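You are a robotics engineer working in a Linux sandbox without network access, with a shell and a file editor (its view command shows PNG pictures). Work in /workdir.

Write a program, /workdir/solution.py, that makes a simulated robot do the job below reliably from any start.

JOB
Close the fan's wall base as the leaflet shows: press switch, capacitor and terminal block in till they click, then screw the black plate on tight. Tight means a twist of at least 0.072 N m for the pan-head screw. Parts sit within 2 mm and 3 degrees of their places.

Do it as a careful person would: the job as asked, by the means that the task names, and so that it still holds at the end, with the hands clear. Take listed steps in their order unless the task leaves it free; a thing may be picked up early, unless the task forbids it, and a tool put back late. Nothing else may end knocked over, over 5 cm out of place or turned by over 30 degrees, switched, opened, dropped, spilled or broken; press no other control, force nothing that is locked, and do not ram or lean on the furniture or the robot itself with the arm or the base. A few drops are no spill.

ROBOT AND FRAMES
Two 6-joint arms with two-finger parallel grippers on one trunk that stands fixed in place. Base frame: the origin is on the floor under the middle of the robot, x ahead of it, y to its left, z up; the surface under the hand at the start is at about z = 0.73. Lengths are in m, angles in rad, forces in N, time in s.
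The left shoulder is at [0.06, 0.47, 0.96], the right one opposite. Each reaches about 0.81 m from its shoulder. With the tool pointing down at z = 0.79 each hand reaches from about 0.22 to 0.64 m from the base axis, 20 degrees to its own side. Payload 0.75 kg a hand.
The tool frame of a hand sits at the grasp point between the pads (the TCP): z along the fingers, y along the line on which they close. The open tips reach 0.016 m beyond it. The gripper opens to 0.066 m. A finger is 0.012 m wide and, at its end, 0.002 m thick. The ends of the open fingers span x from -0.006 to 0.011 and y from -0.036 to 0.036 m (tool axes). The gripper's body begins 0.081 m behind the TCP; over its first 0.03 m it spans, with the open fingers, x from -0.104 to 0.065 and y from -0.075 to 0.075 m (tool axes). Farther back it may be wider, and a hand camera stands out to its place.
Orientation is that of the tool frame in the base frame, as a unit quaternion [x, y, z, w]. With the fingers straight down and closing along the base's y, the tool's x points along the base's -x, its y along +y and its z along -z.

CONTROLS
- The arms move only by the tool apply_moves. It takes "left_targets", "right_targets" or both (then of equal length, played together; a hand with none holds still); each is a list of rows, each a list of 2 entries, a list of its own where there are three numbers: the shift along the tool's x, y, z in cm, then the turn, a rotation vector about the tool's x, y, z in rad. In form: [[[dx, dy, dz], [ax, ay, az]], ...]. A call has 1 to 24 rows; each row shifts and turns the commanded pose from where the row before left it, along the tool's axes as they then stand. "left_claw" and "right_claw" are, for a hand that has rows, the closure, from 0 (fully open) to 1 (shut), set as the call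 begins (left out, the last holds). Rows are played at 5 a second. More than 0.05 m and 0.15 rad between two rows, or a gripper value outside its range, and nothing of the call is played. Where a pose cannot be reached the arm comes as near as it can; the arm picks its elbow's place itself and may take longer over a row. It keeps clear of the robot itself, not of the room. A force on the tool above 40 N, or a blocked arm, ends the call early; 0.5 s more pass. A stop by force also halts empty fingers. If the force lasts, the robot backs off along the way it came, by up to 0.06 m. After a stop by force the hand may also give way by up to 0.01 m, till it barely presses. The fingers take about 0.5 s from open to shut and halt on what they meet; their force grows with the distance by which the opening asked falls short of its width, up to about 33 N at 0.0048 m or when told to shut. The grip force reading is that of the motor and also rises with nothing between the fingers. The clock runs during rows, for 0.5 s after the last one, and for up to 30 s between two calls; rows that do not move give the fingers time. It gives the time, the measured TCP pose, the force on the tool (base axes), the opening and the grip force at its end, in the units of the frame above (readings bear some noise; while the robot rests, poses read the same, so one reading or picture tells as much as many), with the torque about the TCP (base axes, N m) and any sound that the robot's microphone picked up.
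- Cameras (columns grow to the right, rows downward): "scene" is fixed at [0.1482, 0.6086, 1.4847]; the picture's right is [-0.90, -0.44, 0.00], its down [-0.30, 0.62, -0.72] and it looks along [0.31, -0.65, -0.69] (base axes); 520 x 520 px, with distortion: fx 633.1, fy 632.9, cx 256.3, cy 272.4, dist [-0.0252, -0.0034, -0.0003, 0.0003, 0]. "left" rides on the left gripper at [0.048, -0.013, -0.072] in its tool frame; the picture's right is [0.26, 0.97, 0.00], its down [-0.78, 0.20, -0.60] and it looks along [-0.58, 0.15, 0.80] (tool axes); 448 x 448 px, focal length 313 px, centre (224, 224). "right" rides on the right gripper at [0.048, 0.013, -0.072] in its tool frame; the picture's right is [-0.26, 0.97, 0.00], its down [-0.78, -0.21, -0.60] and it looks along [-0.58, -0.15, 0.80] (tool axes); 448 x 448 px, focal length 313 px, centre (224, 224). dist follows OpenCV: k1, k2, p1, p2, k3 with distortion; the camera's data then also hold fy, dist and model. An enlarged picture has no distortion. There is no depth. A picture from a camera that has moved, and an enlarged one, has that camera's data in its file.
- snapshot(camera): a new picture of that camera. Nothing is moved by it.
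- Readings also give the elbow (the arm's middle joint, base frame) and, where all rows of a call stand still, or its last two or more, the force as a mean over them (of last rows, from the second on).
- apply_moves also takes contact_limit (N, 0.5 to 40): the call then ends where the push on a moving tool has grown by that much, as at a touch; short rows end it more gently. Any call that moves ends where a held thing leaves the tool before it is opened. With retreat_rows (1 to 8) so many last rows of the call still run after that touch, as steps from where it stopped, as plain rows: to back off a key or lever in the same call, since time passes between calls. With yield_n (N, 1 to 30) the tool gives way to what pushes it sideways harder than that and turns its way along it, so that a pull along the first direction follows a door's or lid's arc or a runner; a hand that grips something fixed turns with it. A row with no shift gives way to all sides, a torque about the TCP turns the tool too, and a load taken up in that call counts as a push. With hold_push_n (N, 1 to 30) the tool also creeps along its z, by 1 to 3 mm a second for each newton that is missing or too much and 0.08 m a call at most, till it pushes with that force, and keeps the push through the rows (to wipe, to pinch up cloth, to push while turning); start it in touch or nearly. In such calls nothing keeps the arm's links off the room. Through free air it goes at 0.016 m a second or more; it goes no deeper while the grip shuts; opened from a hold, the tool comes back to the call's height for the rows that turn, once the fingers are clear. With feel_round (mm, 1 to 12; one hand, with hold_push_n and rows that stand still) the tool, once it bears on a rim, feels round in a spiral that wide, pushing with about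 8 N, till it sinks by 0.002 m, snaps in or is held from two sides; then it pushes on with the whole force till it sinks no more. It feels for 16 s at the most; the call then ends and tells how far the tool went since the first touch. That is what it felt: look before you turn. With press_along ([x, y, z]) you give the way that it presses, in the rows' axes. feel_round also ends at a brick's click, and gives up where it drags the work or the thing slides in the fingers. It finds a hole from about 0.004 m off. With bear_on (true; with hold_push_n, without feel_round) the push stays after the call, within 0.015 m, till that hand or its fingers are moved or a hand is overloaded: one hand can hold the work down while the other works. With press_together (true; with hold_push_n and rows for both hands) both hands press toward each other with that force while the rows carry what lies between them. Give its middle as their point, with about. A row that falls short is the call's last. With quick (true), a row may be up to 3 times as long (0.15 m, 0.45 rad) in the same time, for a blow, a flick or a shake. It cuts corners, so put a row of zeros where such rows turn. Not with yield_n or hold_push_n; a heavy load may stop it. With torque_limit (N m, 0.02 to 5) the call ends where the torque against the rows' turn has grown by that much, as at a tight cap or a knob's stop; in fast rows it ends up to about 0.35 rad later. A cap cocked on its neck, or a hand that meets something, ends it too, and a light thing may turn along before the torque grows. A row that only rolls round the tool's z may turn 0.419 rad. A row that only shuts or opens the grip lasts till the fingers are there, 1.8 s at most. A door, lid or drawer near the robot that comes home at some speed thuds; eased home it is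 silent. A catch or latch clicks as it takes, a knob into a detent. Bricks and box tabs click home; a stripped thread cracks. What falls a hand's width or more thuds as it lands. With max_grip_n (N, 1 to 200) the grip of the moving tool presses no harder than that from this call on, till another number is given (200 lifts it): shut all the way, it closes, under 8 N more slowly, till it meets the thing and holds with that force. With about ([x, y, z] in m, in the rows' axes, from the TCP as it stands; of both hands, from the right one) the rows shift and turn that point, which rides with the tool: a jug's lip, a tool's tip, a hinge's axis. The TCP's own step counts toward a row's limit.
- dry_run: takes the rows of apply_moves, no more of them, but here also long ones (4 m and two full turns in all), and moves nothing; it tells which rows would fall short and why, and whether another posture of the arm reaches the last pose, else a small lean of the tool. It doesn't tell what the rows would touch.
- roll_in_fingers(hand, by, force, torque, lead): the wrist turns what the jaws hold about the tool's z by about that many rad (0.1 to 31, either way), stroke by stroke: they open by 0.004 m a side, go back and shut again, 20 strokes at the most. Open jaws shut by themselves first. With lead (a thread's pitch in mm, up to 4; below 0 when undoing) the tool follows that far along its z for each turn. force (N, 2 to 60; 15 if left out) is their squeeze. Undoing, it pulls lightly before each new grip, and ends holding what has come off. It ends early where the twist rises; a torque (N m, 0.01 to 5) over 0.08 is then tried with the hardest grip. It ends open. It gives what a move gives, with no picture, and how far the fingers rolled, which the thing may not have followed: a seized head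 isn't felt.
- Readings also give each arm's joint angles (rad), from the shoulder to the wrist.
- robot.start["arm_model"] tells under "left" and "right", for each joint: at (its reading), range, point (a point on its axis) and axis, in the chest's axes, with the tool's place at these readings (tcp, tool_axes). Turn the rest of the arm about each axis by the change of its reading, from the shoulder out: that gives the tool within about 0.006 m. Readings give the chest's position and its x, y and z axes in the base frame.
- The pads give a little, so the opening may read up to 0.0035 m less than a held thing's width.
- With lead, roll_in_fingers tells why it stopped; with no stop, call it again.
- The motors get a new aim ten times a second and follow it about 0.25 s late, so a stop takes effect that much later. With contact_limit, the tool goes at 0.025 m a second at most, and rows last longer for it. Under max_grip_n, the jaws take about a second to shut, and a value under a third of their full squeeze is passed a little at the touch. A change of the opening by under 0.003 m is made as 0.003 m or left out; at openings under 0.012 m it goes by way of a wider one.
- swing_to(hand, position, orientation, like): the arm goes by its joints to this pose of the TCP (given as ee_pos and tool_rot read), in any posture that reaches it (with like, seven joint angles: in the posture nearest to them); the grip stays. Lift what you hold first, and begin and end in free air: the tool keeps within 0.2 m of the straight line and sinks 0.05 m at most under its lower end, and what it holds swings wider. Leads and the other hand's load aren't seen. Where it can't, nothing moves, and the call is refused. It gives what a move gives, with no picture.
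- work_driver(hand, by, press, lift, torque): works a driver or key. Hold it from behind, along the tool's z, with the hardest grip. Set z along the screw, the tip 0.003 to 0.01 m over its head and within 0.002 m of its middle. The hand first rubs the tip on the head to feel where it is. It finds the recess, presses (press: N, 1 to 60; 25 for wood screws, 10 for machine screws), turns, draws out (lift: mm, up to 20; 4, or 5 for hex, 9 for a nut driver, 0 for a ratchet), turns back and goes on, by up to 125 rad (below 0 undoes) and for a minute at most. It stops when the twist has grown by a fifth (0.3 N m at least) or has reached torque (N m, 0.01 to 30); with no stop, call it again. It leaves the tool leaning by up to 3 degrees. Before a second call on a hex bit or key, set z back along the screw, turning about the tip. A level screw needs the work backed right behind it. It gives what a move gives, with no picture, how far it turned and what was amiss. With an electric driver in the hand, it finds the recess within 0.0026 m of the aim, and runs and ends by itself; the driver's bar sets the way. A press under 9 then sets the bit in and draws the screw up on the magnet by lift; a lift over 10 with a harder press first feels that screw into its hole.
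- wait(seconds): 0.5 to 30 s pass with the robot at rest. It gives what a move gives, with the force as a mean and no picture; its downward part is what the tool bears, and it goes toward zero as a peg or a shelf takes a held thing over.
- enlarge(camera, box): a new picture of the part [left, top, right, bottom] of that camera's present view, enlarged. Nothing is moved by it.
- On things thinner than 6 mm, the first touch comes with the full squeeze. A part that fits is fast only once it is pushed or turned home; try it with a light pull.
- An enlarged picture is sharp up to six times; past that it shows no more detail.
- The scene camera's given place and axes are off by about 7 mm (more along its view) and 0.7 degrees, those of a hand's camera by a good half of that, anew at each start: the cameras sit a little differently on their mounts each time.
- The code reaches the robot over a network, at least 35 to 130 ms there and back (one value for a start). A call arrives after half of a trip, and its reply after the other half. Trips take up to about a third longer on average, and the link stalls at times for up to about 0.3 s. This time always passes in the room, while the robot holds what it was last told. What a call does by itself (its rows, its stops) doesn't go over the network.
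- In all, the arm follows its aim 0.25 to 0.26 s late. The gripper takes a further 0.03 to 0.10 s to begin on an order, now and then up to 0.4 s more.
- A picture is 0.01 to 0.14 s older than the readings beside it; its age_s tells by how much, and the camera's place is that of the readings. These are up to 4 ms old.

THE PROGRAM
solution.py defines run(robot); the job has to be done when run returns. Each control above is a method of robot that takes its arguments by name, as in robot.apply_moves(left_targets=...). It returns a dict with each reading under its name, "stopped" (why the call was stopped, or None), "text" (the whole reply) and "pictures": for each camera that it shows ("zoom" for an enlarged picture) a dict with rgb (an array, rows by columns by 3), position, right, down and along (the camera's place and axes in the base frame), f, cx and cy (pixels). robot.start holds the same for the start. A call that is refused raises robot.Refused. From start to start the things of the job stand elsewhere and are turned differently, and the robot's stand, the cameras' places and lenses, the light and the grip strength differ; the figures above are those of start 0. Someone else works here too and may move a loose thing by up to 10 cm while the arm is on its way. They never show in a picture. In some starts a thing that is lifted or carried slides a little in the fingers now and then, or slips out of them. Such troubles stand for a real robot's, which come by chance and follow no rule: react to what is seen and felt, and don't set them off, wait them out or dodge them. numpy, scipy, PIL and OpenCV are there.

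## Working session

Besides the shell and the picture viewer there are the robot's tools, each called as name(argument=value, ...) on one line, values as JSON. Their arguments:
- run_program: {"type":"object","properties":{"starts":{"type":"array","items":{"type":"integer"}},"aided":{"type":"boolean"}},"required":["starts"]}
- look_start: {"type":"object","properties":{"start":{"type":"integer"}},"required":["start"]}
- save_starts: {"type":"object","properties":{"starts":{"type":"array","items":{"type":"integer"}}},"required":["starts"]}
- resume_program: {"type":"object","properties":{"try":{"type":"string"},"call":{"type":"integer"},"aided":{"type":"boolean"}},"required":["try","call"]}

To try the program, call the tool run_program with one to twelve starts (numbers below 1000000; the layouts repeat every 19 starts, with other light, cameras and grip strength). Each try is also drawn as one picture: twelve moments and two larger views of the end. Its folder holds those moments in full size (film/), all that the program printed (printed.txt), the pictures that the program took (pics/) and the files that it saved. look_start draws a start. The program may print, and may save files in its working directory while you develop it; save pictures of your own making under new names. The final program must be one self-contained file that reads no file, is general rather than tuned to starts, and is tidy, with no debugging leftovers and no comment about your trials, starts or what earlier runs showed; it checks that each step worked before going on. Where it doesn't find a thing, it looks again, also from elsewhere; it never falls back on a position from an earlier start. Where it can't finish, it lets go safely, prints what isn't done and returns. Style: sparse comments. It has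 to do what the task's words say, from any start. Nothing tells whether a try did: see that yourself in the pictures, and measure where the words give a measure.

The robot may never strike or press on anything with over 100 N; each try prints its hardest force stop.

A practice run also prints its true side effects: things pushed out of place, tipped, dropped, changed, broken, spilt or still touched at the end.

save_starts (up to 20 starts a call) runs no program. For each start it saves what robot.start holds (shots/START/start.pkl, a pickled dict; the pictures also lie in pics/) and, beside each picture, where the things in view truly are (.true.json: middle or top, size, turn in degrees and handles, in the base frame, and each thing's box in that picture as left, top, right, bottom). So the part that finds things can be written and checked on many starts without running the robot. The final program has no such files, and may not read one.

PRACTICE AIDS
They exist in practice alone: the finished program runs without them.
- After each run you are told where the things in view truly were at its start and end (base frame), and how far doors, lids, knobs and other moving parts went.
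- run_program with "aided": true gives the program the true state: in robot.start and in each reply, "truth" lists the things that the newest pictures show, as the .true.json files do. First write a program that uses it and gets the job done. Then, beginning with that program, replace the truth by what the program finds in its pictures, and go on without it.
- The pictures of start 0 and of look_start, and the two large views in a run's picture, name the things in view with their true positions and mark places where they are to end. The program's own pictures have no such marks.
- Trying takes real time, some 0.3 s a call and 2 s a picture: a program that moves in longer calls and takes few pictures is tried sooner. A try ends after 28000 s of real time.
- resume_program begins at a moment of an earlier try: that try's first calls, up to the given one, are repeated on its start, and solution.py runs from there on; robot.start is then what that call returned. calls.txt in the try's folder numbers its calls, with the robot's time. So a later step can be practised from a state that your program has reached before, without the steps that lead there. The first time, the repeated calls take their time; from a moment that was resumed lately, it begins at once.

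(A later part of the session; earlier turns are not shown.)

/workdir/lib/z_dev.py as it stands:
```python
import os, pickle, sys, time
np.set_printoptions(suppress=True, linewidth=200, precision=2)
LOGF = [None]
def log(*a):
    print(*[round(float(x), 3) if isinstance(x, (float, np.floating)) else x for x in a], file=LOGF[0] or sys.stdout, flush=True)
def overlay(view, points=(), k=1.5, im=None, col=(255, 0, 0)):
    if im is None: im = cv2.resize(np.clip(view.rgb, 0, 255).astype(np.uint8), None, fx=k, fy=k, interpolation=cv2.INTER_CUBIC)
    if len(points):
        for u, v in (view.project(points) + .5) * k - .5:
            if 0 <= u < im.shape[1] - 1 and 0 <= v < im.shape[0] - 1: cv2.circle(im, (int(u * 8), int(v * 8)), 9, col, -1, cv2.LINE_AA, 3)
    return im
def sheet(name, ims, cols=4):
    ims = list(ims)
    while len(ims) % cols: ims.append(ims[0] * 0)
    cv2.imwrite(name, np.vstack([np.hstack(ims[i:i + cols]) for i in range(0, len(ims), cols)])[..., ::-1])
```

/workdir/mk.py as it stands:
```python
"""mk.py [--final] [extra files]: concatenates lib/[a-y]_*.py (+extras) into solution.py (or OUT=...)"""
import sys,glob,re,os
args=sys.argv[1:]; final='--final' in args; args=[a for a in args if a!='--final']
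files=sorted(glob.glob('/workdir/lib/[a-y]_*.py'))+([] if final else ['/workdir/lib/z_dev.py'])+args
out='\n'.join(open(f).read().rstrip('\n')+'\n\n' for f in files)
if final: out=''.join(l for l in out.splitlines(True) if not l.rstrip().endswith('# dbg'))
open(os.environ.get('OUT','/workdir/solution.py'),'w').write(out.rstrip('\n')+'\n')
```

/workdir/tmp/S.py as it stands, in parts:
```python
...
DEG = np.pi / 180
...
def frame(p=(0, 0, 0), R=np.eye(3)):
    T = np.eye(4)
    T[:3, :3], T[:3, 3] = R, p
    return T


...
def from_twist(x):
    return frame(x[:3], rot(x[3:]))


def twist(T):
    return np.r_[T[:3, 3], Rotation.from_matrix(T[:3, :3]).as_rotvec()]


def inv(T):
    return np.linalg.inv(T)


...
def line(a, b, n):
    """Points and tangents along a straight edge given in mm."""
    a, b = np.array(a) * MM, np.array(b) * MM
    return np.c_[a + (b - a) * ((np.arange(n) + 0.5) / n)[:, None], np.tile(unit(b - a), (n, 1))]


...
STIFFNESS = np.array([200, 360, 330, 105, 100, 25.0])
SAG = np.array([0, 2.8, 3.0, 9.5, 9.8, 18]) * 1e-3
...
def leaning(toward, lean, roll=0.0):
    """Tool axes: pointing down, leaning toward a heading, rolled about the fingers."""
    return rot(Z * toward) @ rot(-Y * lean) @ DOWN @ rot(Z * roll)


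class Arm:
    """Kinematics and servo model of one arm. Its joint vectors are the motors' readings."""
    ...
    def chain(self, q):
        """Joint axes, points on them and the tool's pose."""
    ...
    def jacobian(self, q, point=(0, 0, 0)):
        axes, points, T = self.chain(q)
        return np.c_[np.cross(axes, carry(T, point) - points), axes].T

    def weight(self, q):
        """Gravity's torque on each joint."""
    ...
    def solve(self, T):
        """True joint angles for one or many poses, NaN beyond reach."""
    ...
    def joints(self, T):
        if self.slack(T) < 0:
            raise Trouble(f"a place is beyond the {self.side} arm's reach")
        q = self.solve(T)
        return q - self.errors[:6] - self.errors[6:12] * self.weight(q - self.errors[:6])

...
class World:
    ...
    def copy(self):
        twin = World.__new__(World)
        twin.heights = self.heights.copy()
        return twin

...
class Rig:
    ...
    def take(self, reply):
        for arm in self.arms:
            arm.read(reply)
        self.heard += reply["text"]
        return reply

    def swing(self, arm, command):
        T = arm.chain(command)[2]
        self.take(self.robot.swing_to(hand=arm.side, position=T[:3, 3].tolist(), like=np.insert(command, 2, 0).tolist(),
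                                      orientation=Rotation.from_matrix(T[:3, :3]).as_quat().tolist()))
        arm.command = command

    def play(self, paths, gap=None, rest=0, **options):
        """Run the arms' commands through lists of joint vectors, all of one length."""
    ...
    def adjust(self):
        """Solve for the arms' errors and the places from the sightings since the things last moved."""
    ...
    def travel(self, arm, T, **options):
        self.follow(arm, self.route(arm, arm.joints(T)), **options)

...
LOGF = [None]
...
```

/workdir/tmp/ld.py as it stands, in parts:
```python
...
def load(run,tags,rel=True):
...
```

View /workdir/tmp/out.png

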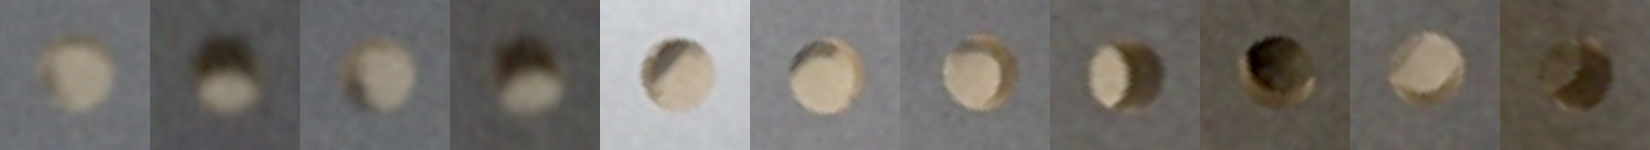

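```bash
cd /workdir
python - <<'E'
import json,glob,numpy as np
for s in range(19):
    D=[]
    for f in glob.glob(f'shots/{s}/pics/*.true.json'):
        for t in json.load(open(f))['things']:
            if not any(u['name']==t['name'] and u.get('centre')==t.get('centre') for u in D): D.append(t)
    b=[t for t in D if t['name']=='cradle board'][0]['centre']
    o=[]
    for nm,k in (('switch','W'),('capac','C'),('terminal','T'),('pan-head','s'),('plate','P')):
        for t in D:
            if nm in t['name']:
                c=t['centre']; o.append(f"{k}({(c[0]-b[0])*1e3:.0f},{(c[1]-b[1]-.015)*1e3:.0f},{t['foot_top_z'][0]*1e3-730:.0f}-{t['foot_top_z'][1]*1e3-730:.0f}"+(f",t{t['tilt']}" if k!='s' or not 70<t['tilt']<110 else '')+(f",y{t['yaw']:.0f}" if k=='P' else '')+')')
    print(s,round(b[0]*1e3),round(b[1]*1e3),*o)
E
```

```text
0 513 -58 W(80,171,9-43,t90) C(-50,159,9-23,t90) T(78,356,9-25,t90) s(29,280,6-19) s(10,368,6-19) s(-101,297,-4-11) s(87,243,6-19) P(-32,-261,9-27,t0,y176)
1 463 -58 W(68,157,9-43,t90) C(14,360,9-23,t90) T(-105,130,0-28,t107) s(101,256,0-15,t119) s(98,228,-4-11) s(22,188,5-20) s(31,301,5-20) P(-63,-302,9-27,t0,y130)
2 513 -208 W(97,207,9-43,t90) C(58,270,9-33,t0) T(31,351,9-25,t90) s(-11,355,5-20) s(24,244,5-20) s(49,229,5-20) s(-103,295,-2-16,t43) P(-89,-252,0-37,t4,y-4)
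3 463 -108 W(99,178,-1-53,t107) C(12,378,9-23,t90) T(68,288,9-25,t90) s(100,239,-4-11) s(23,310,5-20) s(-89,155,5-20) s(-111,131,-4-11) P(-57,-330,9-27,t0,y-153)
4 463 -158 W(72,195,9-53,t4) C(86,322,9-23,t90) T(6,361,9-25,t90) s(-56,162,5-20) s(-107,133,-4-11) s(89,383,5-20) s(58,387,5-20) P(-10,-337,9-27,t0,y-105)
5 513 -108 W(39,217,9-43,t90) C(41,294,9-23,t90) T(95,327,9-25,t90) s(-100,209,-3-10) s(113,371,-4-11) P(-57,-314,9-27,t0,y-162)
6 463 -58 W(6,222,1-56,t21) C(-56,155,9-23,t90) T(11,378,9-25,t90) s(71,149,5-20) s(101,155,-4-11) s(114,292,-4-11) s(-106,158,-4-11) P(0,-310,9-27,t0,y-90)
7 463 -58 W(96,173,9-43,t90) C(59,236,9-23,t90) T(58,350,9-31,t0) s(5,385,5-20) s(-113,234,-4-11) s(89,324,5-20) s(110,272,-4-11) P(-41,-315,9-27,t0,y-124)
8 463 -108 W(119,174,0-34,t90) C(5,377,9-23,t90) T(58,350,9-31,t0) s(103,376,-4-11) s(112,231,-3-10) s(-101,121,-4-11) s(119,307,-4-11) P(15,-336,9-27,t0,y-83)
9 463 -108 W(55,207,9-53,t4) C(100,260,0-29,t107) T(57,334,9-25,t90) s(-63,171,5-20) s(-104,325,0-16,t180) s(25,267,5-20) s(-16,355,5-20) P(0,-310,9-27,t0,y-90)
10 463 -58 W(26,212,9-43,t90) C(-55,155,9-23,t90) T(0,162,9-25,t90) s(-106,258,-4-11) s(83,389,5-20) s(82,338,5-20) s(30,291,5-20) P(-45,-242,9-27,t0,y-176)
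11 513 -58 W(55,190,11-52,t0) C(62,296,9-23,t90) T(70,389,9-25,t90) s(20,335,6-19) s(23,385,6-19) s(36,237,6-19) s(112,171,-4-11) P(0,-310,9-27,t0,y-90)
12 563 -58 W(36,197,6-55,t9) C(88,280,9-23,t90) T(-10,384,9-25,t90) s(-85,149,5-20) s(98,133,-2-17,t30) s(67,350,5-20) s(-33,166,5-20) P(0,-310,9-27,t0,y-90)
13 463 -108 W(108,199,-3-47,t81) C(10,363,9-23,t90) T(81,342,9-25,t90) s(47,236,5-20) s(-111,222,-4-11) s(59,152,5-20) s(-7,162,5-20) P(0,-310,9-27,t0,y-90)
14 463 -108 W(59,259,9-43,t90) C(109,298,0-23,t65) T(13,355,9-25,t90) s(91,137,5-20) s(106,234,-4-11) s(104,189,-4-11) s(69,153,5-20) P(0,-310,9-27,t0,y-90)
15 463 -158 W(68,231,9-43,t90) C(91,274,9-23,t90) T(20,328,9-25,t90) s(46,389,6-19) s(-67,157,6-19) s(117,338,-4-11) s(-4,167,6-19) P(0,-310,9-27,t0,y-90)
16 513 -58 W(-5,171,9-43,t90) C(101,204,0-28,t76) T(63,333,9-25,t90) s(30,292,5-20) s(63,155,5-20) s(40,386,5-20) s(112,273,-4-11) P(-41,-307,9-27,t0,y-69)
17 513 -58 W(55,190,11-52,t0) C(84,279,9-23,t90) T(58,350,9-31,t0) s(66,310,6-19) s(-112,209,-4-11) s(102,232,-4-11) s(30,346,6-19) P(-29,-293,9-27,t0,y-179)
18 463 -158 W(27,164,9-43,t90) C(32,293,9-23,t90) T(109,273,0-24,t116) s(23,226,5-20) s(21,364,5-20) s(102,179,0-16,t180) s(88,131,5-20) P(-42,-285,9-27,t0,y154)
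```

```bash
cd /workdir; cat > tmp/t15.py <<'E'
from meas import *
S_=pickle.load(open('runs/010_start12/ramp.pkl','rb'))
for j in (1,3,4):
    R_=[s for s in S_ if s[0]==j]; print('joint',j)
    for s in R_[::1]: print(np.round((s[2]-R_[0][2])*1000,1),np.round((np.delete(s[3],2)-np.delete(R_[0][3],2))*1000,1),np.round((np.array(s[4])-R_[0][4])*1000,2))
E
python tmp/t15.py
```

```text
joint 1
[0. 0. 0. 0. 0. 0.] [0. 0. 0. 0. 0. 0.] [0. 0. 0.]
[ 1.   0.   0.3 -0.   0.1 -0.4] [0. 0. 0. 0. 0. 0.] [-0.5 -0.2 -0.1]
[ 0.9  2.3 -0.3 -0.1  1.5 -0.4] [0. 1. 0. 0. 2. 0.] [-0.6  0.  -1.2]
[ 0.9  2.6 -0.  -0.1  1.5 -0.4] [0. 1. 0. 0. 2. 0.] [-0.7  0.1 -1.4]
[ 1.1  2.7  0.1 -0.1  1.5 -0.3] [0. 1. 0. 0. 2. 0.] [-0.8  0.1 -1.5]
[ 1.5  2.7  0.6 -0.2 -0.3 -0.2] [2. 1. 0. 0. 0. 0.] [-0.8 -0.1 -1.6]
[ 1.7  2.9  2.2 -0.2 -4.9 -0.2] [ 2.  3.  2.  0. -5.  0.] [-0.7 -0.4 -2. ]
[ 1.8  3.1  2.5 -0.2 -4.8 -0.2] [ 2.  3.  2.  0. -5.  0.] [-0.8 -0.3 -2.2]
[ 2.2  8.1  3.2  0.4  3.1 -3.7] [ 2.  7.  4.  0.  4. -4.] [-2.5  1.2 -5.2]
[ 1.8  8.9  1.9  2.2  5.2 -4. ] [ 2.  7.  2.  2.  6. -4.] [-2.6  1.2 -5.3]
[ 1.9  9.   1.7  2.3  5.1 -3.9] [ 2.  7.  2.  2.  6. -4.] [-2.6  1.1 -5.3]
[ 2.   9.2  1.4  2.3  5.1 -3.9] [ 2.  8.  2.  2.  6. -4.] [-2.6  1.  -5.3]
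[ 2.3  9.3  1.3  1.7  4.9 -4.4] [ 2.  8.  2.  2.  6. -4.] [-2.6  0.9 -5.3]
[ 2.3  9.2  1.9  2.1  3.7 -4.4] [ 2.  8.  2.  2.  4. -4.] [-2.6  0.9 -5.4]
[ 2.3  9.4  1.9  2.   3.6 -4.4] [ 2.  8.  2.  2.  4. -4.] [-2.6  0.9 -5.5]
[ 2.3  8.9  2.2  1.9 -0.  -4.4] [ 2.  8.  2.  2.  0. -4.] [-2.2  0.4 -5.2]
joint 3
[0. 0. 0. 0. 0. 0.] [0. 0. 0. 0. 0. 0.] [0. 0. 0.]
[-0.   0.3 -0.2  0.4 -0.1 -0. ] [0. 0. 0. 0. 0. 0.] [ 0.  -0.1 -0.1]
[-0.   0.3 -0.2  0.4 -0.1 -0. ] [0. 0. 0. 0. 0. 0.] [ 0.  -0.1 -0.1]
[ 0.1  0.4 -0.1  0.5 -0.1  0. ] [0. 0. 0. 0. 0. 0.] [-0.1 -0.1 -0.2]
[ 0.1  0.6 -0.1  0.5 -0.1  0. ] [0. 0. 0. 0. 0. 0.] [-0.1 -0.1 -0.3]
[ 0.3  0.6  0.   0.5 -0.1  0. ] [0. 0. 0. 0. 0. 0.] [-0.2 -0.1 -0.3]
[ 0.4  1.  -0.3  0.6 -0.1  0. ] [0. 1. 0. 0. 0. 0.] [-0.2 -0.2 -0.4]
[ 0.5  0.9 -0.2  0.6 -0.   0.1] [0. 1. 0. 0. 0. 0.] [-0.3 -0.2 -0.4]
[ 0.5  1.1 -0.2  0.6 -0.1  0.1] [0. 1. 0. 0. 0. 0.] [-0.3 -0.2 -0.5]
[ 0.6  1.1 -0.1  0.6 -0.   0.1] [0. 1. 0. 0. 0. 0.] [-0.4 -0.2 -0.5]
[ 0.6  1.2 -0.4  0.6 -0.2  0.1] [0. 1. 0. 0. 0. 0.] [-0.3 -0.3 -0.5]
[ 0.7  1.2 -0.3  0.7 -0.1  0.1] [0. 1. 0. 0. 0. 0.] [-0.4 -0.3 -0.5]
[ 0.7  1.4 -0.3  0.7 -0.2  0.1] [0. 1. 0. 0. 0. 0.] [-0.4 -0.3 -0.6]
[ 1.   1.4 -0.2  8.1 -5.1  0.2] [ 0.  1.  0.  7. -5.  0.] [-0.8 -1.9 -0.4]
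[ 1.4  1.5 -0.1  9.7 -1.1  0.1] [ 0.  1.  0.  9. -1.  0.] [-1.7 -1.5 -0.6]
[ 1.3  1.6  0.1  9.6 -1.1  0.1] [ 0.  1.  0.  9. -1.  0.] [-1.7 -1.4 -0.7]
joint 4
[0. 0. 0. 0. 0. 0.] [0. 0. 0. 0. 0. 0.] [0. 0. 0.]
[0. 0. 0. 0. 0. 0.] [0. 0. 0. 0. 0. 0.] [0. 0. 0.]
[ 0.   0.2 -0.  -0.  -0.1 -0. ] [0. 0. 0. 0. 0. 0.] [ 0.   0.  -0.1]
[-0.1  0.1  0.2 -0.   0.  -0. ] [0. 0. 0. 0. 0. 0.] [ 0.   0.1 -0.1]
[-0.1 -0.2  1.1  0.1 -0.4 -0. ] [0. 0. 2. 0. 0. 0.] [-0.1  0.2 -0.2]
[-0.1 -0.1  1.3  0.1 -0.2 -0. ] [0. 0. 2. 0. 0. 0.] [-0.2  0.3 -0.3]
[-0.1  0.1  1.3  0.1 -0.3 -0. ] [0. 0. 2. 0. 0. 0.] [-0.2  0.3 -0.4]
[-0.1  0.1  1.3  0.1 -0.3 -0. ] [0. 0. 2. 0. 0. 0.] [-0.2  0.3 -0.4]
[-0.1  0.1  1.3  0.1 -0.3 -0. ] [0. 0. 2. 0. 0. 0.] [-0.2  0.3 -0.4]
[ 0.1  0.2  1.5  0.1 -0.3 -0. ] [0. 0. 2. 0. 0. 0.] [-0.3  0.3 -0.5]
[ 0.1  0.2  1.5  0.1 -0.3 -0. ] [0. 0. 2. 0. 0. 0.] [-0.3  0.3 -0.5]
[-0.   0.3  1.6  0.1 -0.3 -0. ] [0. 0. 2. 0. 0. 0.] [-0.3  0.4 -0.6]
[-0.3  0.2  2.1  1.6 -0.7 -0.3] [0. 0. 3. 2. 0. 0.] [-0.4  0.4 -0.7]
[-0.4  0.2  2.3  1.5 -0.6 -0.3] [0. 0. 3. 2. 0. 0.] [-0.4  0.5 -0.7]
[-0.8  0.8  3.   1.4 -4.  -0.4] [ 0.  0.  3.  2. -4.  0.] [ 0.   0.4 -1.2]
[-0.8  0.9  3.3  1.4 -3.8 -0.3] [ 0.  0.  3.  2. -4.  0.] [-0.1  0.5 -1.3]
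```

```bash
cd /workdir; cat > tmp/x2.py <<'E'
def run(robot):
    LOGF[0]=open('out.txt','w'); rig=Rig(robot); S=[]
    for a in rig.arms: rig.swing(a,a.joints(frame((0.34, -0.4 * a.sign, 0.99), leaning(0.25 * a.sign, 0))))
    a=rig.left; T=frame((.38,.08,.87),leaning(-1,.5)); rig.travel(a,T)
    def rec(tag,j):
        r=rig.take(robot.wait(seconds=1)); S.append((tag,j,a.command.copy(),a.q.copy(),np.r_[r['left_contact_force'],r['left_ft_torque']],r['time']))
    for tag in ('rows','swing'):
        for j in (1,3,4):
            e=np.eye(6)[j]; rig.play({a:[a.command-e*.02]}); rig.play({a:[a.command+e*.03]}); rec(tag,j)
            for i in range(18):
                if tag=='rows': rig.play({a:[a.command+e*.0007]})
                else: rig.swing(a,a.command+e*.0007)
                rec(tag,j)
    pickle.dump(S,open('ramp.pkl','wb'))
E
python mk.py tmp/x2.py
```

```text
(no output)
```

run_program(starts=[12], aided=true)

```text
start 12: the program ran to its end; ended at 274 s after 237 calls; force stops 0; side effects: none; picture: runs/012_start12/film.png
truly, at the start (base frame, m): black hanger plate middle [0.563, -0.353, 0.748], turned -90.0 degrees; rotary switch block middle [0.599, 0.154, 0.761], turned 50.0 degrees; plug-in capacitor middle [0.651, 0.237, 0.746], turned 73.0 degrees; terminal block middle [0.553, 0.341, 0.747], turned 9.0 degrees; pan-head screw middle [0.478, 0.106, 0.742], turned -168.0 degrees; pan-head screw middle [0.661, 0.09, 0.738], turned 21.0 degrees; pan-head screw middle [0.63, 0.307, 0.742], turned -28.0 degrees; pan-head screw middle [0.53, 0.123, 0.742], turned -171.0 degrees; green screwdriver middle [0.501, 0.247, 0.754], turned -90.0 degrees; open base housing middle [0.563, -0.054, 0.769], turned -90.0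 degrees; cradle board middle [0.563, -0.058, 0.749], turned -90.0 degrees
truly, at the end (base frame, m): black hanger plate middle [0.563, -0.353, 0.748], turned -90.0 degrees; rotary switch block middle [0.599, 0.154, 0.761], turned 50.0 degrees; plug-in capacitor middle [0.651, 0.237, 0.746], turned 73.0 degrees; terminal block middle [0.553, 0.341, 0.747], turned 9.0 degrees; pan-head screw middle [0.478, 0.106, 0.742], turned -168.0 degrees; pan-head screw middle [0.661, 0.09, 0.738], turned 21.0 degrees; pan-head screw middle [0.63, 0.307, 0.742], turned -28.0 degrees; pan-head screw middle [0.53, 0.123, 0.742], turned -171.0 degrees; green screwdriver middle [0.501, 0.247, 0.754], turned -90.0 degrees; open base housing middle [0.563, -0.054, 0.769], turned -90.0 degrees; cradle board middle [0.563, -0.058, 0.749], turned -90.0 degrees
```

```bash
cd /workdir; cat > tmp/t15.py <<'E'
from meas import *
S_=pickle.load(open('runs/012_start12/ramp.pkl','rb')); a=Arm('left',pickle.load(open('shots/12/start.pkl','rb')))
def f(v): return ' '.join('%5.1f'%x for x in v*1000)
for tag in ('rows','swing'):
  for j in (1,3,4):
    R_=[s for s in S_ if s[:2]==(tag,j)]; print(tag,'joint',j,R_[-1][5]-R_[0][5])
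    for s in R_:
        tau=-a.jacobian(s[3]).T@s[4]; real=s[3]+tau/STIFFNESS
        print(f(s[3]-R_[0][3]),' | real cmd - asked',f(real-s[2]-SAG*a.weight(s[3])))
E
python tmp/t15.py
```

```text
rows joint 1 41.7
  0.0   0.0   0.0   0.0   0.0   0.0  | real cmd - asked  -2.8  -9.2  -4.1   3.7  -6.0   0.7
  0.1   0.8  -1.1  -0.0   0.3   0.0  | real cmd - asked   1.0  -9.1  -5.5   4.6  -6.0  -0.6
  0.1   1.0  -1.4   0.0   0.2   0.0  | real cmd - asked  -1.6  -9.9  -5.7   3.2  -6.0  -3.1
 -0.2   3.1  -1.3   1.8   0.0  -0.1  | real cmd - asked  -3.8  -8.8  -5.9   4.2  -7.2  -4.1
 -0.2   3.9  -2.5   1.7   0.7  -0.1  | real cmd - asked  -1.0  -7.7  -4.9   5.3  -3.0  -2.2
 -0.4   4.2  -2.6   1.7   0.5  -0.2  | real cmd - asked  -2.8  -7.6  -5.6   4.5  -4.8  -3.5
 -0.4   4.6  -2.9   1.7   0.3  -0.2  | real cmd - asked  -0.1  -9.3  -6.4   5.4  -4.8  -3.0
 -0.1   5.6  -3.2   3.2  -2.7  -1.8  | real cmd - asked  -2.4  -6.1  -3.3   5.7  -4.3  -5.3
 -0.2   5.9  -3.1   3.0  -2.7  -2.0  | real cmd - asked  -4.1  -8.1  -4.2   5.3  -5.3  -4.6
 -0.6   5.9  -2.5   5.2  -4.3  -4.7  | real cmd - asked  -3.0  -7.8  -0.6   7.7  -2.3  -7.5
 -0.5   8.1  -2.8  -6.9   0.4   0.2  | real cmd - asked   0.0  -8.5  -6.8  -2.6  -4.8  -1.1
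 -0.5   9.7  -3.0  -7.4   0.4   3.7  | real cmd - asked   0.4  -8.5  -7.8  -2.9  -6.1   2.5
 -0.1   9.8  -3.2  -8.9   0.3   4.1  | real cmd - asked  -1.8  -8.1  -7.9  -5.2  -6.8   3.5
 -0.0  10.6  -3.9  -8.9   0.6   4.1  | real cmd - asked   1.9  -6.8  -6.8  -4.5  -3.8   2.3
 -0.0  11.0  -3.9  -8.9   0.5   4.1  | real cmd - asked  -0.9  -6.4  -2.2  -5.3   3.2   3.9
  0.2  11.4  -4.0  -9.0  -0.8   3.9  | real cmd - asked  -1.7  -6.7  -2.8  -5.3   0.1   5.6
  0.1  11.8  -3.5  -8.8  -0.9   4.1  | real cmd - asked  -1.9  -6.7  -2.5  -5.5  -0.6   3.9
 -0.2  12.6  -3.9  -7.4  -1.0   3.6  | real cmd - asked  -1.2  -7.3  -4.1  -3.6  -2.1   3.6
  0.1  13.5  -3.4   3.2  -0.2  -2.8  | real cmd - asked  -1.0  -7.3  -5.4   6.2  -2.9  -6.2
rows joint 3 41.599999999999994
  0.0   0.0   0.0   0.0   0.0   0.0  | real cmd - asked  -1.0  -6.7  -7.4  -7.0   0.4   7.6
  0.0   0.5  -0.1   0.0  -0.9  -0.0  | real cmd - asked  -1.2  -6.1  -7.5  -7.6  -0.7   8.1
 -0.1   0.8   0.0  -0.0  -0.9  -0.0  | real cmd - asked   1.8  -4.5  -5.5  -7.4   2.3   8.6
 -0.1   1.2  -0.3  -0.0  -1.1  -0.0  | real cmd - asked  -0.4  -5.9  -7.8  -8.7  -0.7   8.3
 -0.0   1.4  -0.5  18.7  -1.3 -12.2  | real cmd - asked  -2.7  -4.9  -7.0   6.8   0.4 -10.7
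 -0.2   1.7  -0.6  18.7  -1.4 -12.3  | real cmd - asked  -2.4  -4.5  -6.0   6.7   2.5  -8.2
 -0.3   2.2  -0.8  18.6  -1.3 -12.3  | real cmd - asked  -3.5  -3.8  -4.8   5.3   4.1  -9.5
 -0.3   2.4  -0.8  18.6  -1.4 -12.3  | real cmd - asked  -1.7  -2.6  -6.7   5.0   0.6 -10.5
 -0.3   2.8  -1.1  18.7  -1.6 -12.3  | real cmd - asked  -1.2  -2.3  -6.1   4.8   2.2  -9.0
 -0.2   3.0  -1.0  18.6  -2.4 -12.3  | real cmd - asked  -1.4  -3.6  -7.2   3.6   0.5 -11.2
 -0.6   2.8  -0.8  18.5  -2.3 -12.3  | real cmd - asked  -1.7  -4.3  -8.1   3.1  -1.1 -10.5
 -0.7   3.1  -1.0  18.5  -2.5 -12.3  | real cmd - asked  -2.2  -2.2  -5.7   2.0   2.3 -10.1
 -0.6   3.4  -1.1  18.5  -2.6 -12.3  | real cmd - asked  -3.0  -4.0  -8.1   1.2  -0.8 -10.0
 -0.8   4.1  -1.5  22.3  -2.7 -12.4  | real cmd - asked  -2.7  -2.0  -7.7   4.5   0.8  -9.8
 -1.0   4.3  -1.7  22.3  -2.8 -12.5  | real cmd - asked  -2.1  -2.6  -8.2   4.1   0.3  -8.9
 -1.0   4.5  -1.7  22.3  -2.9 -12.5  | real cmd - asked  -0.8  -2.4  -8.7   4.3  -0.3  -8.0
 -1.1   4.9  -2.3  22.3  -1.5 -12.5  | real cmd - asked   0.7  -2.4  -9.0   3.8   2.2  -9.1
 -0.5   4.8  -2.4  18.4  -1.1  -8.5  | real cmd - asked   0.2  -3.1 -10.0  -0.8   1.1  -3.8
 -0.4   4.9  -2.5  18.4  -1.2  -8.5  | real cmd - asked  -0.5  -2.1  -8.6  -1.9   2.9  -4.0
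rows joint 4 41.8
  0.0   0.0   0.0   0.0   0.0   0.0  | real cmd - asked   0.2  -0.8   0.0  -2.2   1.4   5.2
  0.2  -0.2   0.7   0.0  -0.1   0.0  | real cmd - asked  -1.1  -2.3  -1.0  -2.4  -2.1   6.5
  0.3   0.1   1.2  -0.9  14.1  -3.1  | real cmd - asked   2.2  -3.9  -8.0  -1.6  -0.1   2.3
  0.4   0.4  -0.3  -1.0  15.4  -3.1  | real cmd - asked   0.5  -3.6  -9.3  -1.9   0.5   4.3
  0.6   0.3  -0.2  -0.9  15.5  -3.0  | real cmd - asked  -1.0  -1.5  -3.7  -3.1   7.0   3.1
  0.5   0.4   0.5  -0.1  14.0  -3.2  | real cmd - asked   0.3  -1.0  -3.4  -1.8   4.2   2.9
  0.7   0.3   0.6  -0.1  14.0  -3.2  | real cmd - asked  -1.7  -1.9  -3.9  -2.3   2.6   3.5
  0.8   0.4   0.2  -0.1  13.8  -3.2  | real cmd - asked  -1.4  -1.5  -6.7  -2.4  -2.7   1.7
  0.7   0.9  -0.4  -0.1  13.8  -3.2  | real cmd - asked  -1.9  -0.9  -7.3  -2.2  -3.4   3.4
  0.7   1.1  -0.7  -0.0  13.7  -3.2  | real cmd - asked  -1.5  -0.8  -5.3  -2.7  -0.3   1.5
  0.7   1.3  -0.7  -0.0  13.6  -3.2  | real cmd - asked  -2.2  -0.3  -5.8  -2.9  -2.2   0.7
  0.6   1.4  -0.9   0.2  13.7  -3.1  | real cmd - asked  -1.8  -0.1  -5.8  -2.3  -2.0   1.7
  0.3   1.6  -0.9   1.8  13.6  -3.4  | real cmd - asked   0.9   0.2  -5.7  -0.2  -2.5   0.0
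  0.7   1.0  -0.0   2.1  12.2  -5.1  | real cmd - asked  -0.5  -0.5  -2.8  -0.6  -1.4  -1.8
  0.3   1.3  -0.6  -2.9  16.6  -5.0  | real cmd - asked   1.2  -2.6  -7.9  -4.1  -2.8   0.4
  0.5   1.4  -0.8  -3.0  16.5  -3.1  | real cmd - asked   0.4  -0.9  -7.3  -4.5  -3.2   2.8
  0.4   1.5  -0.6  -3.0  16.5  -3.1  | real cmd - asked  -0.8  -0.5  -3.8  -5.2   1.6   2.7
  0.4   1.5  -0.7  -4.7  16.8  -1.9  | real cmd - asked   1.8  -0.4  -5.4  -6.2  -1.0   2.9
  0.4   1.5  -0.7  -4.7  16.8  -1.9  | real cmd - asked  -1.6  -2.5  -7.1  -6.6  -4.1   4.4
swing joint 1 41.400000000000006
  0.0   0.0   0.0   0.0   0.0   0.0  | real cmd - asked  -2.3  -7.9  -8.9   6.3  -2.3  -9.4
 -0.2   0.4   0.0  -0.1  -0.1  -0.0  | real cmd - asked  -1.4  -6.7  -5.7   6.4   1.3  -8.4
 -0.2   0.8  -0.1  -0.2   0.0  -0.0  | real cmd - asked  -2.4  -6.6  -5.9   5.7   1.1  -8.7
 -0.3   1.3   0.0  -0.2  -0.1  -0.1  | real cmd - asked  -1.6  -6.4  -4.5   6.2   2.5  -7.9
 -0.3   1.9   0.1  -0.2  -0.8  -0.1  | real cmd - asked  -1.7  -6.9  -5.5   6.3   0.4  -7.4
 -0.4   2.3   0.0  -0.1  -1.2  -0.1  | real cmd - asked  -3.5  -6.7  -4.5   5.3   1.3  -9.6
 -0.7   3.6   0.3   1.5  -4.7  -0.2  | real cmd - asked  -1.9  -4.8  -3.7   7.7  -1.9  -8.9
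 -0.8   4.1   0.5   1.4  -4.8  -0.2  | real cmd - asked  -3.4  -5.6  -3.4   7.3  -1.1  -8.3
 -0.7   4.9   0.6   1.6  -7.8  -0.2  | real cmd - asked  -0.5  -7.4  -4.0   8.8  -3.8  -7.8
 -0.8   5.2   1.4   1.9  -8.1  -1.9  | real cmd - asked  -2.0  -6.5  -1.8   8.6  -2.6  -8.8
 -0.3   5.5   1.4 -12.3  -4.9   8.9  | real cmd - asked   1.7  -8.7  -5.1  -3.5  -2.8   4.7
 -0.1   6.2   1.3 -12.2  -5.1   8.9  | real cmd - asked  -1.6  -7.9  -6.3  -5.2  -6.2   2.9
  0.1   6.5   1.3 -12.3  -4.9   8.9  | real cmd - asked   0.2  -7.9  -5.1  -4.9  -3.9   2.3
 -0.3   7.5   0.9 -12.4  -5.0   8.9  | real cmd - asked  -2.9  -6.8  -3.8  -5.9  -2.7   2.9
 -0.2   7.8   1.0 -12.4  -5.1   8.9  | real cmd - asked  -0.3  -9.7  -6.2  -4.8  -5.3   2.8
 -0.2   7.7   1.8 -12.4  -6.5   8.9  | real cmd - asked   0.6  -8.6  -3.4  -4.7  -4.7   2.7
 -0.2   8.1   2.1 -12.4  -6.5   8.8  | real cmd - asked   0.6  -9.5  -3.9  -5.0  -5.5   1.6
 -0.5   9.2   2.3 -10.9  -7.3   8.5  | real cmd - asked  -2.4  -8.4  -2.8  -4.1  -5.6   3.1
 -0.6   9.3   3.2 -10.4  -8.0   8.9  | real cmd - asked  -3.1  -8.2  -0.8  -3.8  -4.7   4.1
swing joint 3 41.400000000000006
  0.0   0.0   0.0   0.0   0.0   0.0  | real cmd - asked  -2.5  -5.8  -1.2  12.8  -4.1 -18.4
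 -0.0   0.2   0.8  -0.0  -0.7  -0.0  | real cmd - asked  -1.2  -6.7   0.1  12.3  -2.3 -18.6
  0.2   0.2   1.7 -11.7  -2.3  15.3  | real cmd - asked   0.3  -7.4  -1.8   1.1  -8.8  -0.4
  0.3   0.5   1.7 -11.6  -2.1  15.3  | real cmd - asked  -0.7  -8.1  -1.6   0.2  -7.8  -0.7
  0.6   0.9   1.5 -11.6  -2.1  15.4  | real cmd - asked  -1.0  -8.3  -2.3  -0.5  -8.1  -0.5
  0.7   1.2   1.6 -11.5  -2.1  15.4  | real cmd - asked   1.3  -4.5   1.8  -1.2  -3.0  -0.9
  0.7   1.4   1.6 -11.5  -2.2  15.4  | real cmd - asked   2.2  -6.6  -0.4  -1.1  -5.3  -0.7
  0.8   1.3   2.5 -11.5  -2.8  15.4  | real cmd - asked  -2.6  -7.5  -0.8  -3.1  -8.4  -0.1
  0.5   1.5   2.5 -11.6  -2.9  15.3  | real cmd - asked   2.7  -7.4  -1.2  -1.9  -8.2  -0.6
  0.6   1.8   2.5 -11.7  -2.7  15.3  | real cmd - asked   1.2  -6.8  -1.1  -3.3  -8.3  -0.4
  0.5   2.5   1.4  -2.8   4.7  12.2  | real cmd - asked  -3.7  -6.9  -4.8   2.8  -4.6  -6.8
  0.4   2.8   0.9  -2.9   4.5  12.2  | real cmd - asked  -0.1  -5.7  -3.6   3.4  -2.2  -6.0
  0.4   2.8   0.9  -2.9   4.5  12.2  | real cmd - asked  -2.7  -5.6  -2.6   2.1  -1.0  -4.6
  0.4   3.0   0.6  -2.8   4.3  12.2  | real cmd - asked  -0.8  -6.3  -4.0   1.7  -2.3  -6.5
  0.2   3.4  -0.1  -2.9   4.9  12.1  | real cmd - asked  -3.5  -5.7  -4.1   0.1  -1.2  -5.7
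  0.2   3.6  -0.1  -2.9   4.8  12.1  | real cmd - asked  -2.3  -5.8  -3.6  -0.3   0.1  -5.6
  0.4   3.7  -0.3  -2.9   4.7  12.2  | real cmd - asked  -3.4  -5.6  -4.1  -1.5  -0.8  -6.3
  0.2   4.3  -0.7  -2.9   4.7  12.1  | real cmd - asked  -0.0  -4.4  -4.4  -0.8  -0.9  -5.6
  0.3   4.5   0.0  -7.8  -3.8  22.1  | real cmd - asked   0.9  -4.5  -0.3  -6.0  -3.0   6.5
swing joint 4 41.50000000000003
  0.0   0.0   0.0   0.0   0.0   0.0  | real cmd - asked   0.5  -3.2  -2.6   0.8  -2.7  -7.8
  0.1  -0.1   0.1   0.0   0.1   0.0  | real cmd - asked  -0.1  -5.1  -4.3   1.1  -5.5  -6.4
  0.2  -0.2   1.0   0.1  -0.5   0.0  | real cmd - asked   1.4  -4.1  -0.0   1.6  -2.2  -5.3
  0.2   0.0   1.3   0.1  -0.5  -0.0  | real cmd - asked   1.6  -4.6  -1.1   2.0  -4.8  -5.6
 -0.3   0.2   1.6  -0.1  -0.5  -0.1  | real cmd - asked  -0.2  -5.1  -0.8   1.3  -5.4  -5.6
 -0.1   0.3   1.8  -0.0  -0.4  -0.1  | real cmd - asked   0.5  -2.4   0.5   1.4  -5.2  -5.2
  0.2   0.0   1.2  -6.9   3.3   4.0  | real cmd - asked   0.3  -3.3  -1.3  -5.2  -3.3   0.6
  0.2   0.0   1.2  -6.9   3.3   4.0  | real cmd - asked   2.5  -4.4  -2.8  -4.0  -5.9   0.8
  0.3   0.2   1.1  -6.9   3.2   4.0  | real cmd - asked   1.2  -5.8  -3.7  -4.3  -7.3   1.0
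  0.3   0.2   1.2  -7.0   3.6   4.0  | real cmd - asked  -0.8  -3.8   0.5  -5.5  -2.6   2.0
  0.5   0.1   1.7  -7.0   3.8   4.0  | real cmd - asked   0.6  -4.6   1.1  -5.3  -2.3   1.4
  0.5  -0.2   2.6  -6.9   3.2   4.0  | real cmd - asked  -0.6  -3.6   2.6  -5.7  -3.2   1.5
  0.4   0.1   2.1  -1.1  13.8   3.8  | real cmd - asked  -0.9  -5.1  -5.4   1.3  -5.0   0.8
  0.4   0.3   1.5  -1.1  13.5   3.8  | real cmd - asked  -2.3  -6.4  -6.4   0.1  -5.9  -1.6
  0.4   0.4   1.4  -0.3  13.5   3.7  | real cmd - asked  -4.0  -4.1  -1.3  -0.1   0.2  -0.0
  0.2   0.3   1.5  -0.0  13.5   2.0  | real cmd - asked  -1.5  -4.9  -2.2   0.5  -1.7  -4.6
  0.2   0.3   1.5  -0.0  13.5   2.0  | real cmd - asked   0.3  -4.2  -1.4   1.6  -1.2  -3.4
  0.1   0.6   1.4  -0.1  13.4   2.0  | real cmd - asked  -1.6  -3.1  -1.4   0.6  -2.7  -4.2
  0.1   0.6   1.4  -0.1  13.4   2.0  | real cmd - asked  -0.3  -3.4  -1.3   1.2  -2.6  -3.2
```

```bash
cd /workdir; cat > tmp/t16.py <<'E'
from meas import *
S_=pickle.load(open('runs/012_start12/ramp.pkl','rb')); a=Arm('left',pickle.load(open('shots/12/start.pkl','rb')))
real=np.array([s[3]-a.jacobian(s[3]).T@s[4]/STIFFNESS-SAG*a.weight(s[3]) for s in S_]); ask=np.array([s[2] for s in S_])
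Ts=np.array([a.chain(c)[2] for c in ask]); Rr=Rotation.from_matrix(Ts[:,:3,:3])
def test(name,R2,dp=None):
    T=Ts.copy(); T[:,:3,:3]=R2.as_matrix()
    if dp: T[:,:3,3]=np.round(T[:,:3,3]/dp)*dp
    d=real-a.solve(T); print(name,dp,d[:57].std(0)*1000,d[57:].std(0)*1000,d.mean(0)*1000)
test('none',Rr)
for st in (.01,.005,.02): test(f'quat{st}',Rotation.from_quat(np.round(Rr.as_quat()/st)*st))
for st in (.01,.02,DEG):
    test(f'rv{st}',Rotation.from_rotvec(np.round(Rr.as_rotvec()/st)*st))
    for seq in ('xyz','XYZ'): test(f'{seq}{st}',Rotation.from_euler(seq,np.round(Rr.as_euler(seq)/st)*st))
Tr=np.array([a.chain(c)[2] for c in real]); Q=Rotation.from_matrix(Tr[:,:3,:3]).as_quat()
for i in range(57,95): print(np.round(Rr.as_quat()[i],4).tolist(),np.round(Q[i],3).tolist(),(Tr[i,:3,3]-Ts[i,:3,3])*1000)
E
python tmp/t16.py | head -36
```

```text
none None [1.46 2.96 2.2  4.55 3.1  5.81] [1.7  1.72 2.27 4.68 2.67 5.17] [-0.95 -5.16 -4.29  0.12 -2.29 -2.21]
quat0.01 None [ 3.53  3.81  5.86 19.2   9.13 18.3 ] [ 3.53  2.8   4.93 18.8   8.78 22.35] [-0.25 -4.82 -5.53 -4.7  -0.42  3.  ]
quat0.005 None [ 1.9   3.02  3.37  8.92  5.08 10.05] [1.74 1.85 3.59 6.79 5.42 6.91] [-1.57 -5.25 -3.89  3.83 -2.78 -6.4 ]
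quat0.02 None [ 3.76  4.21  7.63 19.31 14.85 22.42] [ 2.69  2.79  8.79  9.88 14.91  9.58] [ -5.26  -6.39   0.23  26.56  -8.85 -28.84]
rv0.01 None [1.64 3.02 3.35 6.28 5.24 8.09] [1.96 1.95 3.12 7.38 4.87 7.18] [-0.77 -5.23 -4.13 -0.74 -2.64 -1.09]
xyz0.01 None [1.73 3.08 2.67 6.07 4.45 7.87] [2.03 2.01 2.77 7.67 4.4  9.01] [-0.9  -5.27 -4.    0.1  -2.84 -2.64]
XYZ0.01 None [2.08 3.07 3.35 8.27 5.55 9.85] [ 2.54  1.87  3.03 10.88  4.46 11.12] [-0.77 -5.19 -4.26 -0.81 -2.43 -1.57]
rv0.02 None [ 2.41  2.94  5.17 13.87  9.68 16.19] [ 2.88  2.63  4.99 12.72  9.23 14.76] [-0.59 -5.06 -4.7  -2.21 -1.71 -0.12]
xyz0.02 None [1.7  3.43 4.78 8.24 7.88 6.65] [ 3.99  2.65  7.2  20.13 11.77 22.66] [-1.32 -4.58 -6.05  1.11  0.97 -4.64]
XYZ0.02 None [ 3.8   3.52  3.64 21.18  6.86 22.53] [ 2.96  2.13  6.5  14.75 10.14 14.37] [-0.59 -5.34 -3.9  -1.5  -3.15 -0.43]
rv0.017453292519943295 None [1.56 3.57 3.91 6.89 6.75 5.69] [ 2.77  1.78  3.12 13.22  4.27 15.5 ] [-1.29 -5.68 -2.65  2.96 -5.09 -5.81]
xyz0.017453292519943295 None [ 3.22  3.4   4.46 17.05  8.94 22.88] [ 2.03  2.09  3.59 11.11  5.68 12.  ] [-0.76 -5.53 -3.25 -0.37 -4.22 -2.29]
XYZ0.017453292519943295 None [ 2.37  3.55  6.21 11.27  9.39 13.06] [ 3.18  1.97  3.44 14.01  5.09 13.21] [-0.56 -5.18 -4.37 -2.18 -2.28 -0.83]
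[0.4609, 0.8549, -0.1237, 0.2037] [0.461, 0.852, -0.128, 0.212] [ 3.33 -2.85  7.29]
[0.4609, 0.855, -0.1236, 0.2034] [0.461, 0.853, -0.127, 0.208] [ 1.7  -1.83  5.28]
[0.4609, 0.855, -0.1234, 0.2031] [0.461, 0.853, -0.126, 0.208] [ 2.19 -1.54  5.29]
[0.4609, 0.8551, -0.1233, 0.2027] [0.461, 0.854, -0.126, 0.206] [ 1.33 -1.31  4.63]
[0.461, 0.8552, -0.1232, 0.2024] [0.461, 0.854, -0.126, 0.208] [ 1.9  -1.81  5.42]
[0.461, 0.8553, -0.1231, 0.2021] [0.461, 0.854, -0.125, 0.207] [ 2.33 -0.77  4.86]
[0.461, 0.8554, -0.123, 0.2018] [0.461, 0.854, -0.126, 0.206] [ 1.7  -1.46  3.92]
[0.461, 0.8554, -0.1228, 0.2015] [0.46, 0.854, -0.126, 0.206] [ 2.19 -0.83  4.17]
[0.4611, 0.8555, -0.1227, 0.2012] [0.46, 0.854, -0.127, 0.208] [ 1.59 -2.48  5.58]
[0.4611, 0.8556, -0.1226, 0.2008] [0.461, 0.854, -0.126, 0.206] [ 1.47 -1.2   4.25]
[0.4611, 0.8557, -0.1225, 0.2005] [0.46, 0.854, -0.125, 0.208] [ 1.68 -2.63  6.33]
[0.4611, 0.8557, -0.1223, 0.2002] [0.46, 0.854, -0.124, 0.21] [ 3.77 -2.14  6.61]
[0.4612, 0.8558, -0.1222, 0.1999] [0.461, 0.854, -0.124, 0.208] [ 2.44 -2.15  6.01]
[0.4612, 0.8559, -0.1221, 0.1996] [0.46, 0.855, -0.122, 0.206] [ 3.22 -0.54  4.91]
[0.4612, 0.856, -0.122, 0.1992] [0.46, 0.854, -0.124, 0.209] [ 3.21 -2.57  7.41]
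[0.4612, 0.8561, -0.1219, 0.1989] [0.461, 0.854, -0.123, 0.207] [ 2.05 -1.97  5.83]
[0.4613, 0.8561, -0.1217, 0.1986] [0.462, 0.854, -0.123, 0.208] [ 2.35 -2.25  6.53]
[0.4613, 0.8562, -0.1216, 0.1983] [0.459, 0.855, -0.123, 0.206] [ 3.17 -1.    5.63]
[0.4613, 0.8563, -0.1215, 0.198] [0.459, 0.856, -0.122, 0.205] [ 2.85 -0.14  4.77]
[0.4579, 0.8579, -0.1246, 0.1969] [0.46, 0.855, -0.128, 0.202] [ 1.44 -1.28  3.86]
[0.4576, 0.858, -0.1248, 0.1969] [0.46, 0.855, -0.128, 0.201] [ 0.48 -1.18  3.74]
[0.4574, 0.8582, -0.125, 0.1968] [0.456, 0.856, -0.128, 0.205] [ 1.98 -2.22  5.16]
[0.4572, 0.8583, -0.1252, 0.1967] [0.456, 0.857, -0.128, 0.205] [ 2.25 -1.74  5.3 ]
```

```bash
cd /workdir; cat > tmp/x2.py <<'E'
def run(robot):
    LOGF[0]=open('out.txt','w'); rig=Rig(robot); S=[]
    for a in rig.arms: rig.swing(a,a.joints(frame((0.34, -0.4 * a.sign, 0.99), leaning(0.25 * a.sign, 0))))
    a=rig.left; T=frame((.38,.08,.87),leaning(-1,.5)); rig.travel(a,T); C=a.chain(a.command)[2]
    def rec(j):
        r=rig.take(robot.wait(seconds=5)); S.append((j,C.copy(),a.q.copy(),np.r_[r['left_contact_force'],r['left_ft_torque']],r['time']))
    for j in (0,1,2,3,4,5):
        e=np.eye(6)[j]*(.0004 if j<3 else .0015)
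        for i in range(22):
            rig.take(robot.apply_moves(left_targets=[[(e[:3]*100).tolist(),e[3:].tolist()]])); C=C@from_twist(e); rec(j)
    pickle.dump(S,open('ramp.pkl','wb'))
E
python mk.py tmp/x2.py
```

```text
(no output)
```

run_program(starts=[12], aided=true)

```text
start 12: the program ran to its end; ended at 838 s after 267 calls; force stops 0; side effects: none; picture: runs/013_start12/film.png
truly, at the start (base frame, m): black hanger plate middle [0.563, -0.353, 0.748], turned -90.0 degrees; rotary switch block middle [0.599, 0.154, 0.761], turned 50.0 degrees; plug-in capacitor middle [0.651, 0.237, 0.746], turned 73.0 degrees; terminal block middle [0.553, 0.341, 0.747], turned 9.0 degrees; pan-head screw middle [0.478, 0.106, 0.742], turned -168.0 degrees; pan-head screw middle [0.661, 0.09, 0.738], turned 21.0 degrees; pan-head screw middle [0.63, 0.307, 0.742], turned -28.0 degrees; pan-head screw middle [0.53, 0.123, 0.742], turned -171.0 degrees; green screwdriver middle [0.501, 0.247, 0.754], turned -90.0 degrees; open base housing middle [0.563, -0.054, 0.769], turned -90.0 degrees; cradle board middle [0.563, -0.058, 0.749], turned -90.0 degrees
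truly, at the end (base frame, m): black hanger plate middle [0.563, -0.353, 0.748], turned -90.0 degrees; rotary switch block middle [0.599, 0.154, 0.761], turned 50.0 degrees; plug-in capacitor middle [0.651, 0.237, 0.746], turned 73.0 degrees; terminal block middle [0.553, 0.341, 0.747], turned 9.0 degrees; pan-head screw middle [0.478, 0.106, 0.742], turned -168.0 degrees; pan-head screw middle [0.661, 0.09, 0.738], turned 21.0 degrees; pan-head screw middle [0.63, 0.307, 0.742], turned -28.0 degrees; pan-head screw middle [0.53, 0.123, 0.742], turned -171.0 degrees; green screwdriver middle [0.501, 0.247, 0.754], turned -90.0 degrees; open base housing middle [0.563, -0.054, 0.769], turned -90.0 degrees; cradle board middle [0.563, -0.058, 0.749], turned -90.0 degrees; wall base leaflet middle [0.811, -0.08, 0.863], turned -94.0 degrees
```

```bash
cd /workdir; cat > tmp/t17.py <<'E'
from meas import *
S_=pickle.load(open('runs/013_start12/ramp.pkl','rb')); a=Arm('left',pickle.load(open('shots/12/start.pkl','rb')))
real=np.array([s[2]-a.jacobian(s[2]).T@s[3]/STIFFNESS-SAG*a.weight(s[2]) for s in S_])
C0=S_[0][1]
ask=np.array([twist(inv(C0)@s[1]) for s in S_]); rl=np.array([twist(inv(C0)@a.chain(r)[2]) for r in real]); q=np.array([twist(inv(C0)@a.chain(s[2])[2]) for s in S_])
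im=np.full((900,1340,3),255,np.uint8)
for k in range(6):
    sc=9000 if k<3 else 2800; y0=k*150+125
    for D,c in ((ask[:,k],(0,0,0)),(rl[:,k]-np.mean(rl[:,k]-ask[:,k]),(0,0,255)),(q[:,k]-q[0,k],(255,0,0))):
        cv2.polylines(im,[np.c_[np.arange(len(D))*10+10,y0-D*sc].astype(np.int32)],False,c,1,cv2.LINE_AA)
for j in range(7): cv2.line(im,(j*220+5,0),(j*220+5,900),(200,200,200))
cv2.imwrite('tmp/out.png',im)
E
python tmp/t17.py
```

```text
(no output)
```

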